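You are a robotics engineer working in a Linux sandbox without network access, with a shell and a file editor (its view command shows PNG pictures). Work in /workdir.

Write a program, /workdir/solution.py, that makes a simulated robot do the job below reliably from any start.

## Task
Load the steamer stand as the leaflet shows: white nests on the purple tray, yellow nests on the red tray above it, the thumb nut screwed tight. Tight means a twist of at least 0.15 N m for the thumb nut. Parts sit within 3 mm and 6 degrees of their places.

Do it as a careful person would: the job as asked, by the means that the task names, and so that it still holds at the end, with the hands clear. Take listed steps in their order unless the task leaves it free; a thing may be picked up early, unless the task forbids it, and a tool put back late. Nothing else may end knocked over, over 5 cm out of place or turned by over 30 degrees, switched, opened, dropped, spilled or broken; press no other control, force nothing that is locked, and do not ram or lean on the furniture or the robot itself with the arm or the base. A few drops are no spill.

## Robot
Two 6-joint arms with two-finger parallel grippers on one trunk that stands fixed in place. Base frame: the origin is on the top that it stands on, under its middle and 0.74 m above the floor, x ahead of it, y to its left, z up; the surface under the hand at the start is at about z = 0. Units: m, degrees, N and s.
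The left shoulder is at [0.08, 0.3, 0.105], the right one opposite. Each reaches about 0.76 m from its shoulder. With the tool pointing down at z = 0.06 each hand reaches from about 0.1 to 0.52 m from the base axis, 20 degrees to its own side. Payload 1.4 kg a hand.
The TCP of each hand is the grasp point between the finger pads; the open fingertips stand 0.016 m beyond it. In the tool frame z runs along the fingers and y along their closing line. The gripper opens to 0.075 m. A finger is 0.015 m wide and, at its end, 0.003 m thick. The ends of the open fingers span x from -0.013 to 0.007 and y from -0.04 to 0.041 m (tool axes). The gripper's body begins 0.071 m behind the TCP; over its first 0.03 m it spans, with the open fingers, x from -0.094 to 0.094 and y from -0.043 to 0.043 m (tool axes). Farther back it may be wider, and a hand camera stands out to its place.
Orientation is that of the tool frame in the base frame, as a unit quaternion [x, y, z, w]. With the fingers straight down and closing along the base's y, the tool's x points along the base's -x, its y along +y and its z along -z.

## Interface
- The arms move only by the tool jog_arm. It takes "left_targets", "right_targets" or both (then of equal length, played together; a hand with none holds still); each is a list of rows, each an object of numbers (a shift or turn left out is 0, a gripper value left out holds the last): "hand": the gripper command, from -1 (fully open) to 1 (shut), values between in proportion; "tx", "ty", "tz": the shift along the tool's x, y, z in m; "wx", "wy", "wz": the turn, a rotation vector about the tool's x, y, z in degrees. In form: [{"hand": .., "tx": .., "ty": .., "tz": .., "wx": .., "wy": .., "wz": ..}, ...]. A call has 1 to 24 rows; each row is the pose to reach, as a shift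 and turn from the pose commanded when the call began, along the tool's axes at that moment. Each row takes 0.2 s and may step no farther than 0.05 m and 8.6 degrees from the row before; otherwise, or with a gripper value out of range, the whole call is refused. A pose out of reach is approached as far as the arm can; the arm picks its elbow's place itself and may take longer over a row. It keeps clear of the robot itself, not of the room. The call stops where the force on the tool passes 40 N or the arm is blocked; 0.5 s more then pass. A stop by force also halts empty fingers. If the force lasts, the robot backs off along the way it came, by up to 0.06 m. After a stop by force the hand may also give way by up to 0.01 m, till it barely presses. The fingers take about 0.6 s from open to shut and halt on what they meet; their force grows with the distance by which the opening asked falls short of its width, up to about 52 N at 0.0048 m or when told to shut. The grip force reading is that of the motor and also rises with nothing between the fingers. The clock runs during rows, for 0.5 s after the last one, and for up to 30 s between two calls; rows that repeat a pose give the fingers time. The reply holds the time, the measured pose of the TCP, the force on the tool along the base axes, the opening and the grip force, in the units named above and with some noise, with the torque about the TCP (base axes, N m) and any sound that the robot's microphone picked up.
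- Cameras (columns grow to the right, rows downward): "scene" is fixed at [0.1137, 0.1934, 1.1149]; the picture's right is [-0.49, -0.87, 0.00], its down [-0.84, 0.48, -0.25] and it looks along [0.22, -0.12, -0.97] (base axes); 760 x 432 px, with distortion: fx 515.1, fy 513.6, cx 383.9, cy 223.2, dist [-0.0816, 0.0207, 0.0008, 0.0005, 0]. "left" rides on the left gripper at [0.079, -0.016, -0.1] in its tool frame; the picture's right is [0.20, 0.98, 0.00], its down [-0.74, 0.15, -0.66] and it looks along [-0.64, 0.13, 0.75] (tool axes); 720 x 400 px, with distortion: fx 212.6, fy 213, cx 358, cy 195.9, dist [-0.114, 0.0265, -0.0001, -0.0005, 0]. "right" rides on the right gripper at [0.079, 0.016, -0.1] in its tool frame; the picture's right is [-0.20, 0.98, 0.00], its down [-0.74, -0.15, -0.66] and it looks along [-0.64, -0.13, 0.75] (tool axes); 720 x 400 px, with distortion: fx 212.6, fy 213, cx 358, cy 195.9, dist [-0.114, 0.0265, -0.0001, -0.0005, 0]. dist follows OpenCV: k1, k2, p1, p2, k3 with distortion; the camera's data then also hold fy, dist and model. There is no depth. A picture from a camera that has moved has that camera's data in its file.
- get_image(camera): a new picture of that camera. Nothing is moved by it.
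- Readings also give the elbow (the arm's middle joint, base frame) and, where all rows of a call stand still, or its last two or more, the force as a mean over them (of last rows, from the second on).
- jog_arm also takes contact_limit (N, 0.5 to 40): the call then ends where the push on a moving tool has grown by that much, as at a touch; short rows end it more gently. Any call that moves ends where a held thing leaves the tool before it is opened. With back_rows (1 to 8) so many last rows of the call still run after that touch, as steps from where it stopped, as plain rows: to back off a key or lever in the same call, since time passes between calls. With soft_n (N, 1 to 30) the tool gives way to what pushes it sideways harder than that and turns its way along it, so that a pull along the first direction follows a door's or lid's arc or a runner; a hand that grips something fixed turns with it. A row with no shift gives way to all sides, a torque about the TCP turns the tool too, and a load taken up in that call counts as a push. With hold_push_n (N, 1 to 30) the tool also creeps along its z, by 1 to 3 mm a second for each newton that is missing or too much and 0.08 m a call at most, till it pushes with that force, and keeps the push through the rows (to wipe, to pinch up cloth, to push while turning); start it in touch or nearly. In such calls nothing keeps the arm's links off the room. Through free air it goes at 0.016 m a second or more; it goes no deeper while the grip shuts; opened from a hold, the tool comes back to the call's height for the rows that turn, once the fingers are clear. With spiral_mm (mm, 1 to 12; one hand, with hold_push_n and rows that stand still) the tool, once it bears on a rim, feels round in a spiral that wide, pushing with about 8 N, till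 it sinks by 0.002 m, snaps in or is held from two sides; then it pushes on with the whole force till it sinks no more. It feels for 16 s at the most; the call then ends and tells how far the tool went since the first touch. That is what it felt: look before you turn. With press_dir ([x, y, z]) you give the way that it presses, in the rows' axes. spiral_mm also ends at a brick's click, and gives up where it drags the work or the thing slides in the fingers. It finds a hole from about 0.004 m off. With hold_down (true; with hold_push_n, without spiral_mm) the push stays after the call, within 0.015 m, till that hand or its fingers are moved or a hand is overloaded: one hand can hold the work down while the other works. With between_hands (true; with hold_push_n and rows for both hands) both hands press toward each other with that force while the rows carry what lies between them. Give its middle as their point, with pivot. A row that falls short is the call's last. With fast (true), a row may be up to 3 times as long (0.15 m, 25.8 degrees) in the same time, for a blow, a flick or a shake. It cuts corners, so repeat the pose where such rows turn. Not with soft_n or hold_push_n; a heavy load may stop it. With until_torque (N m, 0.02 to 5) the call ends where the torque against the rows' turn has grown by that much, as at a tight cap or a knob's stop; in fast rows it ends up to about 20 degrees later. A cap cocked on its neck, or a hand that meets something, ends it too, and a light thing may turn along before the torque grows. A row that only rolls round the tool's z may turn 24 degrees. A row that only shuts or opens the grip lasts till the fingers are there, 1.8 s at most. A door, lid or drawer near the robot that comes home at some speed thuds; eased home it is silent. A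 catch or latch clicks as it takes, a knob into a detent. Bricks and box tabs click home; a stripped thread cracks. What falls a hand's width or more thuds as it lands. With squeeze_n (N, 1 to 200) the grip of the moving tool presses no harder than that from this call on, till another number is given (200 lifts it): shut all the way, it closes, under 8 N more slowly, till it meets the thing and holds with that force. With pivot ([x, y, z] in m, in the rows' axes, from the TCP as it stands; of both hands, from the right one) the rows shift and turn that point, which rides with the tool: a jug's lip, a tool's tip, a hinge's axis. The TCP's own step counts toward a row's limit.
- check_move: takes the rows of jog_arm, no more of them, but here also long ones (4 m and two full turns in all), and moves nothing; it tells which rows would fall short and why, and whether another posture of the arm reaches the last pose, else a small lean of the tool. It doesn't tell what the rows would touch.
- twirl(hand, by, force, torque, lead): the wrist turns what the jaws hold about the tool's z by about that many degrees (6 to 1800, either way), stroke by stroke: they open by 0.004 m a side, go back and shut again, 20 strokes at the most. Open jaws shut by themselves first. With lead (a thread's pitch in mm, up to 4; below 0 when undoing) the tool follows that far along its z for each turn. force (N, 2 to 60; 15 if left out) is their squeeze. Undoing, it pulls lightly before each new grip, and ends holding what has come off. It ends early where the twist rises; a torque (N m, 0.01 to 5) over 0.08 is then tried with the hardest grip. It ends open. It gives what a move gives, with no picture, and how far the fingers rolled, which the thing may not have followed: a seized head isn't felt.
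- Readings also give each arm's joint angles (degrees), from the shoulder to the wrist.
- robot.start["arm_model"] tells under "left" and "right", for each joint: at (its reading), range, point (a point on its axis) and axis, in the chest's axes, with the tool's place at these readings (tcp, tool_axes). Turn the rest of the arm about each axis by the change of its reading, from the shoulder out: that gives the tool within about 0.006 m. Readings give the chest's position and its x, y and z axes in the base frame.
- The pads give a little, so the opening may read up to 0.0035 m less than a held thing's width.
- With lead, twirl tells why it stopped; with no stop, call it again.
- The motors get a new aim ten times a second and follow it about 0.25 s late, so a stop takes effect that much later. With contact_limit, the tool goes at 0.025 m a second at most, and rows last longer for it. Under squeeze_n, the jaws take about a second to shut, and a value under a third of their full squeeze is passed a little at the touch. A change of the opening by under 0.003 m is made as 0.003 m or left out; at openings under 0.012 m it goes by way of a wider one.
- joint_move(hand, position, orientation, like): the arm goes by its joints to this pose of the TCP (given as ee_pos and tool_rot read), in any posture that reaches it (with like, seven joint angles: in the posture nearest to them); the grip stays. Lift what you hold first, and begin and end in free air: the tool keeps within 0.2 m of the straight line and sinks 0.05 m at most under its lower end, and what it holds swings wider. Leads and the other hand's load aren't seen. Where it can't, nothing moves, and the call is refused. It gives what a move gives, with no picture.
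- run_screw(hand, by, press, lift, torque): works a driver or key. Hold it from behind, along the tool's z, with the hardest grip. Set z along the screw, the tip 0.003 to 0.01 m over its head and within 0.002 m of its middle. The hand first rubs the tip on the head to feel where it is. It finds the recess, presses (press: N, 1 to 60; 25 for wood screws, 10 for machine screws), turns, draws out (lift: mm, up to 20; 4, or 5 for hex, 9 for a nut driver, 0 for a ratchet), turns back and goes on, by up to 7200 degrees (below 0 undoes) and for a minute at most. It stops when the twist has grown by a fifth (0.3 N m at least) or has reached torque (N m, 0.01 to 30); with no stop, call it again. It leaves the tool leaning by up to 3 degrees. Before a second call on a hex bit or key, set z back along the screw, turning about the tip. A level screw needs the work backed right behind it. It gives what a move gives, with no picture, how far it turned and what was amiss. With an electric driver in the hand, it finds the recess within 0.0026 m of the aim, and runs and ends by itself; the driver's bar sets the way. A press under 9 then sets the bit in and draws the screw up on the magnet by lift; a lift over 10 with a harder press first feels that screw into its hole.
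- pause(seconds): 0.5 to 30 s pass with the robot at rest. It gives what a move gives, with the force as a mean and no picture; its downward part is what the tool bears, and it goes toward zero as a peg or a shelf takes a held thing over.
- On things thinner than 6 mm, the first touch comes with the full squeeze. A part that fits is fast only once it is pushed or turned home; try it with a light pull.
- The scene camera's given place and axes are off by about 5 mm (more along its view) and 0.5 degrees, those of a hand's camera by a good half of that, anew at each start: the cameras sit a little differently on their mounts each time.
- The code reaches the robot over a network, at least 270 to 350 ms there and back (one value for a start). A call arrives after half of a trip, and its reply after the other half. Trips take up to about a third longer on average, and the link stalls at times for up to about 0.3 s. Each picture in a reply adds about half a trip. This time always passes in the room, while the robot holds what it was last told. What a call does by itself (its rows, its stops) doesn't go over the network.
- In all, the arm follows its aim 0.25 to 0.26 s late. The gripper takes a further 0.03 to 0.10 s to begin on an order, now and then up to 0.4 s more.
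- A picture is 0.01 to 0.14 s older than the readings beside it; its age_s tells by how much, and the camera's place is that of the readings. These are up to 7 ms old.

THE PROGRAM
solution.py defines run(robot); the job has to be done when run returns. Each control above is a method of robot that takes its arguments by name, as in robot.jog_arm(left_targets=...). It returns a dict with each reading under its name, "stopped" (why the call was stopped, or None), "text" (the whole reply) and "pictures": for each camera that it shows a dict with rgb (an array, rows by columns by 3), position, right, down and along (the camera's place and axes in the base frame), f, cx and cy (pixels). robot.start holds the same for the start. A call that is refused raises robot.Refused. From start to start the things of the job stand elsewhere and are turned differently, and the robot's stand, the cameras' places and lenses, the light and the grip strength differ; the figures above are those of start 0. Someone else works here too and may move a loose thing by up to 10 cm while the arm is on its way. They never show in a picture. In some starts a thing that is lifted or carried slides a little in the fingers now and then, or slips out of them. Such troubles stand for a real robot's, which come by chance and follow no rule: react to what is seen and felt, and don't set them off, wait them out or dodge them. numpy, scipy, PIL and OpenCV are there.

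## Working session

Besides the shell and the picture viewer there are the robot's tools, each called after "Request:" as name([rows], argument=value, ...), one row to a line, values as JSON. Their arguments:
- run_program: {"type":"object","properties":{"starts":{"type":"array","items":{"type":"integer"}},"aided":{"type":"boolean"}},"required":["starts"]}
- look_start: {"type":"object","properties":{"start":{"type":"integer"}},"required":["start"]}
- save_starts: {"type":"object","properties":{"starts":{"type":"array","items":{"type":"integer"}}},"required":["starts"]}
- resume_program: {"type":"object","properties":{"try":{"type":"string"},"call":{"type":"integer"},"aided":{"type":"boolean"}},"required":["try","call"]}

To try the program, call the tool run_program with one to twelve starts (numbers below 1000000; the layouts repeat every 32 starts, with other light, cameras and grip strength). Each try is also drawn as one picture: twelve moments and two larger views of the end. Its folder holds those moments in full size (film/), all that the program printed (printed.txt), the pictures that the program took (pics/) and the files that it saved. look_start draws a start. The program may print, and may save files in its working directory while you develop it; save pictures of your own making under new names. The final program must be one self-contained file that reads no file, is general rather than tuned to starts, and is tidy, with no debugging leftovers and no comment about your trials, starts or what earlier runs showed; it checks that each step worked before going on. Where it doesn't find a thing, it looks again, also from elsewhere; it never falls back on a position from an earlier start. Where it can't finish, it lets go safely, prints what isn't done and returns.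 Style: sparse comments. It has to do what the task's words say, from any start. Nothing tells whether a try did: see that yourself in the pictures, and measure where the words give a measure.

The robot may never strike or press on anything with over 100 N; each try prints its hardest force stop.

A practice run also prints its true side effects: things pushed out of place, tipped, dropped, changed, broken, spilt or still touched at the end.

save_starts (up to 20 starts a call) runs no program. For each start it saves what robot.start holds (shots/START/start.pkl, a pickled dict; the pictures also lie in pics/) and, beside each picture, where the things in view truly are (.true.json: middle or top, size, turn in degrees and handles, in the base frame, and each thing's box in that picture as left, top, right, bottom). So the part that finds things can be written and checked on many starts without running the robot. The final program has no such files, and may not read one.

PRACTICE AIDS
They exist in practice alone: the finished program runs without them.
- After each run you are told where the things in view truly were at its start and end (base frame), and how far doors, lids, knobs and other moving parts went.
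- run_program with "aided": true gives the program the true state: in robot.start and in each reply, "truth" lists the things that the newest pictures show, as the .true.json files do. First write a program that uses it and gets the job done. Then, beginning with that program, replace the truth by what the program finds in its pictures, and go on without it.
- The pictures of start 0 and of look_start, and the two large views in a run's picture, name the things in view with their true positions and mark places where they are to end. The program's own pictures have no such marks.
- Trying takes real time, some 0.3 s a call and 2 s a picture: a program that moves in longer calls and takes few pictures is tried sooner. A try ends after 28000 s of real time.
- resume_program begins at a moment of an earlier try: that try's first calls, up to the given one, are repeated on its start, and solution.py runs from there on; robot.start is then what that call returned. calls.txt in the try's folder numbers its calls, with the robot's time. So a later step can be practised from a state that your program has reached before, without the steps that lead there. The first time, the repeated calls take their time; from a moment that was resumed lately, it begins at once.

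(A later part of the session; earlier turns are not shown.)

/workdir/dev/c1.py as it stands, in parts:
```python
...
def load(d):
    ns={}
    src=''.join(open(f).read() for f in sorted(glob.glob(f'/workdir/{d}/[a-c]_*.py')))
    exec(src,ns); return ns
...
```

View /workdir/dev/m1.png

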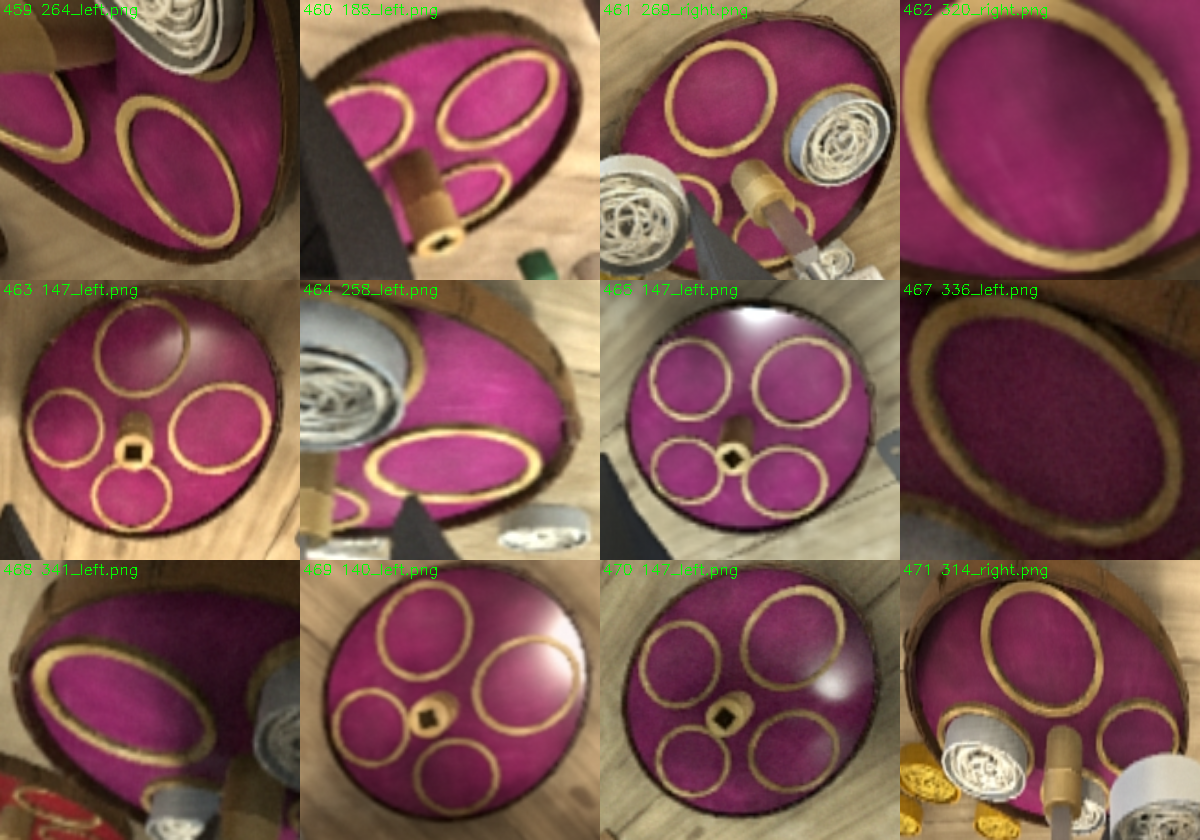

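```bash
cd /workdir && python - <<'E'
import glob,json,cv2,numpy as np
for f in sorted(glob.glob('runs/040_start459/pics/*_left.png')+glob.glob('runs/040_start459/pics/*_right.png'))[55:135]:
    j=json.load(open(f[:-3]+'json'))
    h=cv2.cvtColor(cv2.imread(f),cv2.COLOR_BGR2HSV)
    pur=((h[...,0]>138)&(h[...,0]<171)&(h[...,1]>90)&(h[...,2]>40)).mean()
    print(f.split('/')[-1],np.round(j['position'],2),np.round(j['along'],2),'%.2f'%pur)
E
```

```text
225_left.png [0.19 0.13 0.19] [ 0.83 -0.54 -0.14] 0.11
228_left.png [0.18 0.12 0.15] [ 0.88 -0.45 -0.15] 0.10
230_left.png [0.18 0.12 0.12] [ 0.88 -0.45 -0.15] 0.10
233_left.png [0.18 0.12 0.21] [ 0.88 -0.45 -0.15] 0.03
238_left.png [0.36 0.12 0.21] [ 0.8  -0.16 -0.57] 0.00
240_left.png [0.36 0.12 0.16] [ 0.67 -0.16 -0.73] 0.08
242_left.png [0.36 0.12 0.14] [ 0.67 -0.15 -0.73] 0.10
244_left.png [0.36 0.12 0.12] [ 0.67 -0.15 -0.73] 0.12
247_left.png [0.36 0.12 0.12] [ 0.66 -0.15 -0.73] 0.12
249_left.png [0.36 0.12 0.16] [ 0.67 -0.16 -0.72] 0.07
251_left.png [0.3  0.09 0.21] [ 0.57  0.33 -0.75] 0.07
253_left.png [0.25 0.06 0.2 ] [ 0.44  0.45 -0.78] 0.08
256_left.png [0.25 0.06 0.18] [ 0.46  0.44 -0.77] 0.09
262_left.png [0.25 0.06 0.2 ] [ 0.44  0.44 -0.78] 0.08
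264_left.png [0.34 0.24 0.2 ] [ 0.71 -0.25 -0.66] 0.04
266_left.png [0.45 0.29 0.15] [ 0.27 -0.72 -0.64] 0.02
268_left.png [0.45 0.29 0.13] [ 0.26 -0.72 -0.65] 0.01
271_left.png [0.45 0.29 0.11] [ 0.27 -0.72 -0.65] 0.00
273_left.png [0.45 0.29 0.11] [ 0.27 -0.72 -0.64] 0.00
275_left.png [0.45 0.29 0.15] [ 0.26 -0.72 -0.65] 0.02
277_left.png [0.31 0.1  0.19] [ 0.44 -0.62 -0.65] 0.08
279_left.png [0.23 0.06 0.18] [ 0.54 -0.53 -0.66] 0.08
281_left.png [0.23 0.06 0.16] [ 0.55 -0.54 -0.63] 0.08
285_left.png [0.23 0.06 0.19] [ 0.54 -0.53 -0.66] 0.07
289_left.png [0.48 0.23 0.22] [ 0.04  0.7  -0.71] 0.00
291_left.png [0.53 0.23 0.16] [ 0.05  0.7  -0.72] 0.00
293_left.png [0.53 0.23 0.14] [ 0.04  0.7  -0.72] 0.00
295_left.png [0.53 0.23 0.12] [ 0.04  0.7  -0.72] 0.00
300_left.png [0.53 0.23 0.12] [ 0.04  0.7  -0.71] 0.00
302_left.png [0.53 0.23 0.16] [ 0.04  0.7  -0.71] 0.00
305_left.png [0.32 0.06 0.21] [ 0.62  0.35 -0.7 ] 0.04
307_left.png [0.27 0.02 0.19] [ 0.68  0.23 -0.7 ] 0.05
309_left.png [0.27 0.03 0.17] [ 0.69  0.23 -0.69] 0.06
314_left.png [0.28 0.02 0.2 ] [ 0.68  0.25 -0.69] 0.05
316_left.png [0.48 0.38 0.14] [ 0.92  0.32 -0.23] 0.00
318_left.png [0.5  0.43 0.11] [ 0.89  0.42 -0.19] 0.00
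320_left.png [0.5  0.43 0.08] [ 0.89  0.41 -0.2 ] 0.00
322_left.png [0.5  0.43 0.07] [ 0.89  0.41 -0.2 ] 0.00
327_left.png [0.5  0.43 0.07] [ 0.89  0.41 -0.2 ] 0.00
329_left.png [0.5  0.43 0.1 ] [ 0.89  0.41 -0.21] 0.00
331_left.png [0.07 0.13 0.17] [ 0.95 -0.18 -0.26] 0.01
333_left.png [0.11 0.08 0.14] [ 0.95 -0.19 -0.26] 0.02
335_left.png [0.11 0.08 0.12] [ 0.96 -0.19 -0.22] 0.01
341_left.png [0.11 0.08 0.14] [ 0.95 -0.18 -0.24] 0.01
348_right.png [0.23 0.09 0.22] [ 0.89 -0.16 -0.44] 0.03
351_right.png [0.19 0.01 0.22] [ 0.31  0.78 -0.55] 0.02
354_right.png [ 0.23 -0.27  0.19] [ 0.54  0.73 -0.43] 0.00
356_right.png [ 0.19 -0.32  0.15] [ 0.59  0.68 -0.44] 0.00
358_right.png [ 0.19 -0.31  0.13] [ 0.59  0.67 -0.44] 0.00
360_right.png [ 0.19 -0.31  0.11] [ 0.59  0.68 -0.44] 0.00
364_right.png [ 0.19 -0.32  0.14] [ 0.6   0.67 -0.43] 0.00
369_left.png [0.23 0.32 0.16] [ 0.59 -0.8  -0.13] 0.00
370_right.png [ 0.22 -0.03  0.27] [ 0.62  0.68 -0.4 ] 0.00
376_right.png [ 0.22 -0.02  0.25] [ 0.62  0.66 -0.42] 0.00
378_right.png [ 0.22 -0.03  0.22] [ 0.62  0.67 -0.41] 0.00
380_right.png [ 0.23 -0.03  0.22] [ 0.54  0.74 -0.4 ] 0.00
382_right.png [ 0.22 -0.02  0.22] [ 0.68  0.61 -0.41] 0.00
384_right.png [ 0.22 -0.03  0.2 ] [ 0.62  0.67 -0.41] 0.00
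386_right.png [ 0.22 -0.03  0.19] [ 0.62  0.67 -0.4 ] 0.00
389_right.png [ 0.22 -0.03  0.24] [ 0.62  0.68 -0.4 ] 0.00
394_right.png [ 0.34 -0.16  0.17] [ 0.83  0.11 -0.54] 0.00
396_right.png [ 0.35 -0.21  0.14] [ 0.83 -0.04 -0.56] 0.00
398_right.png [ 0.34 -0.21  0.12] [ 0.82 -0.04 -0.56] 0.00
400_right.png [ 0.34 -0.21  0.1 ] [ 0.83 -0.04 -0.56] 0.00
402_right.png [ 0.34 -0.21  0.1 ] [ 0.83 -0.04 -0.56] 0.00
404_right.png [ 0.34 -0.21  0.13] [ 0.82 -0.04 -0.57] 0.00
406_right.png [ 0.17 -0.02  0.25] [ 0.81  0.19 -0.55] 0.00
408_right.png [0.14 0.04 0.22] [ 0.82  0.19 -0.54] 0.00
410_right.png [0.14 0.04 0.2 ] [ 0.83  0.19 -0.53] 0.01
417_right.png [0.14 0.04 0.22] [ 0.82  0.2  -0.53] 0.00
419_right.png [ 0.32 -0.34  0.21] [ 0.69 -0.36 -0.63] 0.00
421_right.png [ 0.39 -0.31  0.14] [ 0.09 -0.79 -0.6 ] 0.00
423_right.png [ 0.38 -0.31  0.12] [ 0.09 -0.79 -0.6 ] 0.00
425_right.png [ 0.39 -0.31  0.1 ] [ 0.09 -0.79 -0.6 ] 0.00
427_right.png [ 0.39 -0.31  0.1 ] [ 0.09 -0.79 -0.6 ] 0.00
429_right.png [ 0.39 -0.31  0.14] [ 0.09 -0.79 -0.6 ] 0.00
432_right.png [ 0.25 -0.11  0.25] [ 0.66  0.42 -0.62] 0.00
434_right.png [ 0.27 -0.09  0.23] [ 0.25  0.74 -0.62] 0.00
436_right.png [ 0.27 -0.09  0.21] [ 0.26  0.75 -0.6 ] 0.01
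444_right.png [ 0.27 -0.09  0.24] [ 0.28  0.73 -0.62] 0.00
```

```bash
cd /workdir && cat > dev/whites.py <<'E'
import sys,glob,json,cv2,numpy as np
run=sys.argv[1]; tiles=[]
for d in sorted(glob.glob(f'runs/{run}_start*/')):
    best=None
    for f in sorted(glob.glob(d+'pics/*_left.png')+glob.glob(d+'pics/*_right.png')):
        j=json.load(open(f[:-3]+'json'))
        if j['position'][2]<.2: continue
        im=cv2.imread(f); h=cv2.cvtColor(im,cv2.COLOR_BGR2HSV)
        pur=(h[...,0]>138)&(h[...,0]<171)&(h[...,1]>90)&(h[...,2]>40)
        red=((h[...,0]>174)|(h[...,0]<4))&(h[...,1]>150)&(h[...,2]>50)
        if pur.mean()>.014:
            ys,xs=np.nonzero(pur); x0,x1=np.percentile(xs,[1,99]).astype(int); y0,y1=np.percentile(ys,[1,99]).astype(int)
            box=np.s_[max(0,y0-35):y1+35,max(0,x0-35):x1+35]
            if red[box].sum()<.3*pur.sum(): best=(f,im[box])
    t=cv2.resize(best[1],(300,280)); cv2.putText(t,d[-4:-1]+' '+best[0].split('/')[-1],(2,14),0,.5,(0,255,0),1); tiles.append(t)
while len(tiles)%4: tiles.append(np.zeros_like(tiles[0]))
cv2.imwrite('dev/m2.png',np.vstack([np.hstack(tiles[i:i+4]) for i in range(0,len(tiles),4)]))
E
python dev/whites.py 040 && echo done
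```

```text
done
```

View /workdir/dev/m2.png

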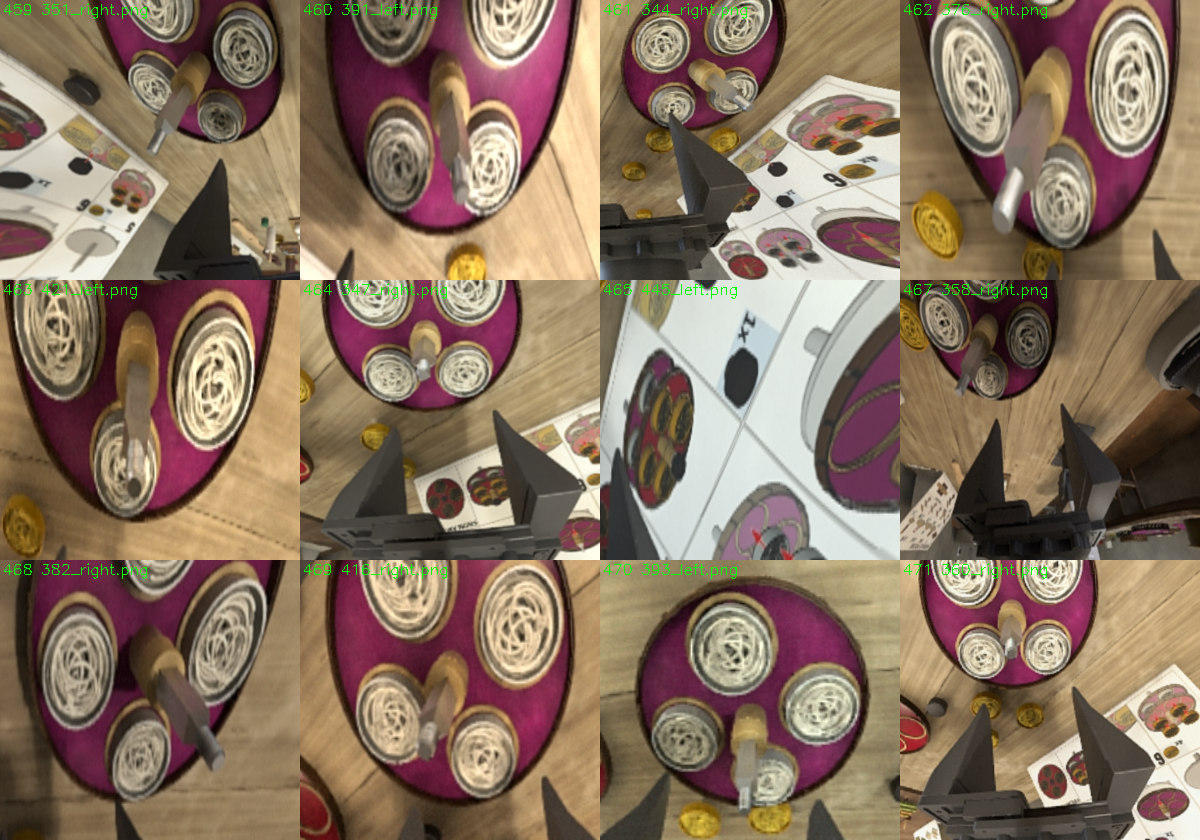

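```bash
cd /workdir && python - <<'E'
import glob,json,cv2,numpy as np
tiles=[]
for k,hi in ((463,421),(465,420),(467,358)):
    c=[]
    for f in sorted(glob.glob(f'runs/040_start{k}/pics/*_left.png')+glob.glob(f'runs/040_start{k}/pics/*_right.png')):
        n=int(f.split('/')[-1][:3])
        if n>hi+3: break
        im=cv2.imread(f); h=cv2.cvtColor(im,cv2.COLOR_BGR2HSV)
        if ((h[...,0]>138)&(h[...,0]<171)&(h[...,1]>90)&(h[...,2]>40)).mean()>.022 and json.load(open(f[:-3]+'json'))['position'][2]>.18: c.append((f,im))
    for f,im in c[-3:]:
        t=cv2.resize(im,(432,240)); cv2.putText(t,f'{k} '+f.split('/')[-1],(2,14),0,.5,(0,255,0),1); tiles.append(t)
cv2.imwrite('dev/m3.png',np.vstack([np.hstack(tiles[i:i+3]) for i in range(0,9,3)]))
E
cat src/i_nut.py
```

```text
# ---------------------------------------------------------------- the thumb nut

NUT_OPENING = GRIPS['nut'][3]


class Screwer(Handler):
    """The arms cannot point straight down at the stud, so a tilted hand swings round it, stroke by stroke."""

    def seat_nut(self, arm, seat):
        nut, tray = arm.load, seat.base
        turn = self.best_turn(arm, seat)

        def goal(height, aside=np.zeros(3)):
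            return motion(aside) @ raised(seat.pose @ turn @ inverse(nut.held), height - seat.height)

        tray.mark = None
        self.check_hold(arm, self.approach(arm, tray, inverse(tray.pose) @ goal(STUD_Z + .018)))
        # From the hand's camera, the held nut looks about a millimetre nearer than it is.
        for aside in SEARCH - .0011 * polar(heading_of(arm.tool())):
            arm.hover(goal(STUD_Z - .001, aside), .008)
            self.check_hold(arm, self.confirm(arm, tray, .005))
            if self.start_on_stud(arm, goal(STUD_Z - .001, aside)):
                break
        else:
            raise Trouble('the thumb nut does not go over the stud')
        arm.glide(goal(THREAD_Z - .002), .02, free=False)
        arm.rest()
        self.let_go(arm, .002)
        seat.offset, nut.seat = raised(seat.offset, THREAD_Z - seat.height), seat
        self.stack.append(nut)
        self.nut_gap(self.confirm(arm, tray, .005))
        arm.glide(raised(arm.tool(), .02), width=NUT_OPENING)

    def nut_gap(self, view):
        """How far the nut stands above the red tray's hub."""
        nut = self.all_of('nut')[0]
        fit = view.fit('nut', nut.pose, np.array([.0007, .0007, .003, DEG, DEG, .001]), (4, 3, 2, 2))
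        if fit.good(.5, 20):
            nut.seat.offset[2, 3] = max(TRAY_H, (inverse(nut.seat.base.pose) @ view.pose @ fit.pose)[2, 3])
            self.update()
        note('gap', fit.found, fit.sought, '%.2f' % (((inverse(nut.seat.base.pose) @ view.pose @ fit.pose)[2, 3] - TRAY_H) * 1000), against_truth(self, nut), against_truth(self, self.top()))  #D
        return nut.seat.offset[2, 3] - TRAY_H

    def nut_grasp(self, heading, tilt):
        return upright(self.all_of('nut')[0].place) @ grip_pose('nut', heading, tilt)

    def best_swing(self):
        """The arm, tilt and first heading that give the longest clockwise stroke, and its angle."""
        nut, options = self.all_of('nut')[0], []
        for arm in self.arms.values():
            headings = bearing_of(nut.place - arm.base) + np.arange(80, -81, -5) * DEG
            tilts = TILTS[TILTS > 17 * DEG]
            grasps = self.nut_grasp(headings, tilts[:, None])
            costs = self.rate(arm, grasps, .004, NUT_OPENING + .006, [nut, self.top()])
            for tilt, row in zip(tilts, costs):
                fine = row < 1.6 + 5 * (1 - np.cos(tilt))
                for first, last in np.flatnonzero(np.diff(np.r_[0, fine, 0])).reshape(-1, 2):
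                    if last - first > 6:
                        options.append((arm, tilt, headings[first], headings[first] - headings[last - 1]))
        if not options:
            raise Trouble('no hand can turn the thumb nut')
        return max(options, key=lambda option: option[3] - option[1])

    def swing(self, arm, start, angle, speed, **options):
        """Turn the tool from the pose `start` round the stud."""
        axis = self.top().place
        turns = upright(axis, np.linspace(0, angle, 3 + int(abs(angle) / (2 * DEG)))) @ motion(-axis)
        path, reached = arm.solve(turns @ start, margin=DEG)
        if not reached.all():
            raise OutOfReach(f'the {arm.name} arm cannot swing round the stud')
        arm.follow(path, speed, **options)

    def stroke(self, arm, tilt, heading, angle, speed, torque):
        """Take the nut from `heading` and turn it. Gives whether the twist rose to `torque`, and the gap before."""
        nut, here = self.all_of('nut')[0], heading_of(arm.tool())
        self.swing(arm, self.nut_grasp(here, tilt), wrap(heading - here), .22)
        gap = self.nut_gap(self.confirm(arm, self.top(), .006))
        arm.settle(self.nut_grasp(heading, tilt), PAD, (.0015, .002, 2 * DEG), tries=2)
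        arm.grip(0, 30)
        if arm.width < 2 * NUT_R - .006:
            self.lose(nut)
            raise Trouble('the thumb nut is not on the stud')
        resisted = False
        try:
            self.swing(arm, raised(arm.tool(), .002 * np.sign(angle)), angle, speed, free=False, until_torque=torque)
        except Resisted:
            resisted = True
        note('stroke', 'width %.1f' % (arm.width * 1000), 'turned %.0f' % (wrap(heading_of(arm.tool()) - heading) / DEG), resisted, arm.reply[arm.name + '_moment'], arm.reply[arm.name + '_ft_force'], against_truth(self, nut))  #D
        arm.grip(NUT_OPENING)
        if arm.adrift:
            arm.find_aim()
        return resisted, gap

    def tighten(self):
        """Run the nut down in quick strokes, then twist it slowly to twice the torque that counts as tight."""
        tray = self.top()
        arm, tilt, heading, angle = self.best_swing()
        note('swing', arm.name, np.array([tilt, heading, angle]) / DEG)  #D
        middle = heading - angle / 2
        self.approach(arm, tray, inverse(tray.pose) @ raised(self.nut_grasp(middle, tilt), .025), NUT_OPENING)
        arm.glide(self.nut_grasp(middle, tilt))
        for _ in range(int(3600 * DEG / angle)):
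            snug, gap = self.stroke(arm, tilt, heading, -angle, .2, .2)
            if snug and gap > .0025:
                print('the thumb nut binds before it is down; turning it back')
                self.stroke(arm, tilt, heading - angle, angle, .2, .4)
            elif snug and self.stroke(arm, tilt, middle + 12 * DEG, -24 * DEG, .042, .3)[0]:
                self.tight = True
                return arm.glide(raised(arm.tool(), .025))
        raise Trouble('the thumb nut does not come tight')
```

View /workdir/dev/m3.png

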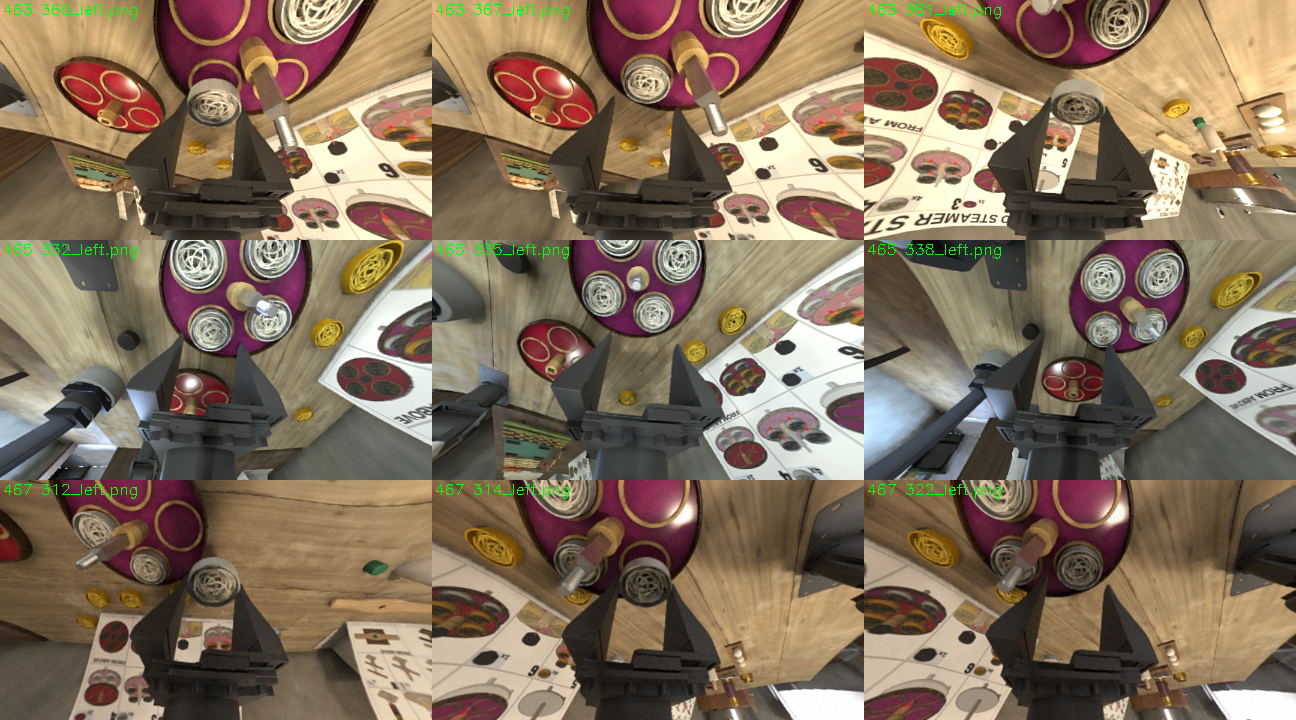

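```bash
cd /workdir && python - <<'E'
import glob,json,cv2,numpy as np
tiles=[]
for f in sorted(glob.glob(f'runs/040_start467/pics/*_left.png')+glob.glob(f'runs/040_start467/pics/*_right.png')):
    n=int(f.split('/')[-1][:3])
    if 343<=n<=360:
        t=cv2.resize(cv2.imread(f),(432,240)); cv2.putText(t,f.split('/')[-1],(2,14),0,.5,(0,255,0),1); tiles.append(t)
tiles=tiles[-6:]
cv2.imwrite('dev/m3.png',np.vstack([np.hstack(tiles[i:i+3]) for i in range(0,6,3)]))
E
tail -25 runs/040_start459/calls.txt | cut -c1-220
```

```text
580 1290.7 s jog_arm
581 1295.2 s jog_arm
582 1295.5 s get_image
583 1297.7 s jog_arm
584 1304.2 s jog_arm
585 1306.6 s jog_arm
586 1307.9 s jog_arm
587 1309.0 s joint_move
588 1311.8 s jog_arm
589 1312.2 s get_image
590 1314.3 s jog_arm
591 1317.6 s jog_arm
592 1318.9 s jog_arm
593 1320.0 s joint_move
594 1322.1 s jog_arm
595 1324.7 s jog_arm
596 1325.8 s jog_arm
597 1326.1 s get_image
598 1332.1 s jog_arm
599 1333.2 s jog_arm
600 1333.6 s get_image
601 1339.2 s jog_arm
602 1343.1 s jog_arm
603 1347.0 s jog_arm
604 1350.9 s jog_armTraceback (most recent call last):
  File "<stdin>", line 8, in <module>
    return _nx.concatenate(arrs, 0, dtype=dtype, casting=casting)
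           ~~~~~~~~~~~~~~~^^^^^^^^^^^^^^^^^^^^^^^^^^^^^^^^^^^^^^^
ValueError: all the input array dimensions except for the concatenation axis must match exactly, but along dimension 1, the array at index 0 has size 1296 and the array at index 1 has size 432
```

View /workdir/dev/m3.png

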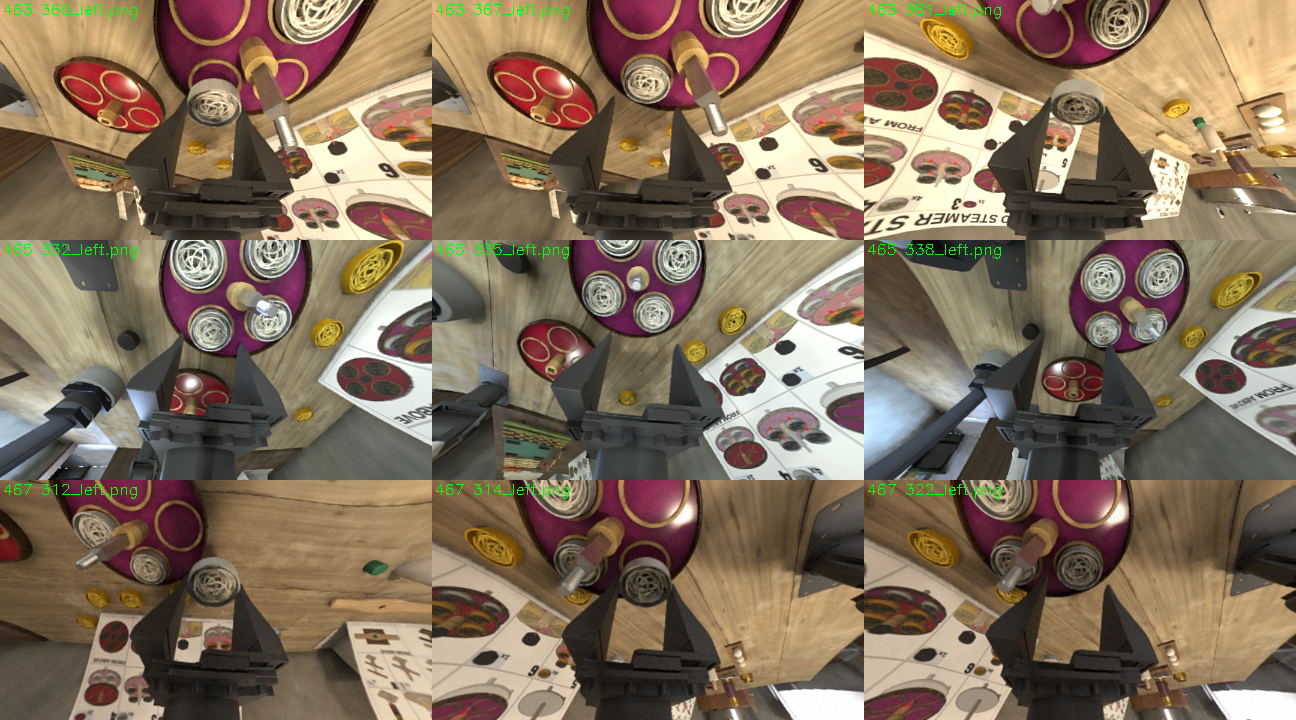

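```bash
cd /workdir && python - <<'E'
import glob,json,cv2,numpy as np
tiles=[]
for f in sorted(glob.glob(f'runs/040_start467/pics/*_left.png')+glob.glob(f'runs/040_start467/pics/*_right.png')):
    n=int(f.split('/')[-1][:3])
    if 330<=n<=360:
        t=cv2.resize(cv2.imread(f),(432,240)); cv2.putText(t,f.split('/')[-1],(2,14),0,.5,(0,255,0),1); tiles.append(t)
tiles=tiles[-6:]
cv2.imwrite('dev/m4.png',np.vstack([np.hstack(tiles[i:i+3]) for i in range(0,6,3)])); print('ok')
E
```

```text
ok
```

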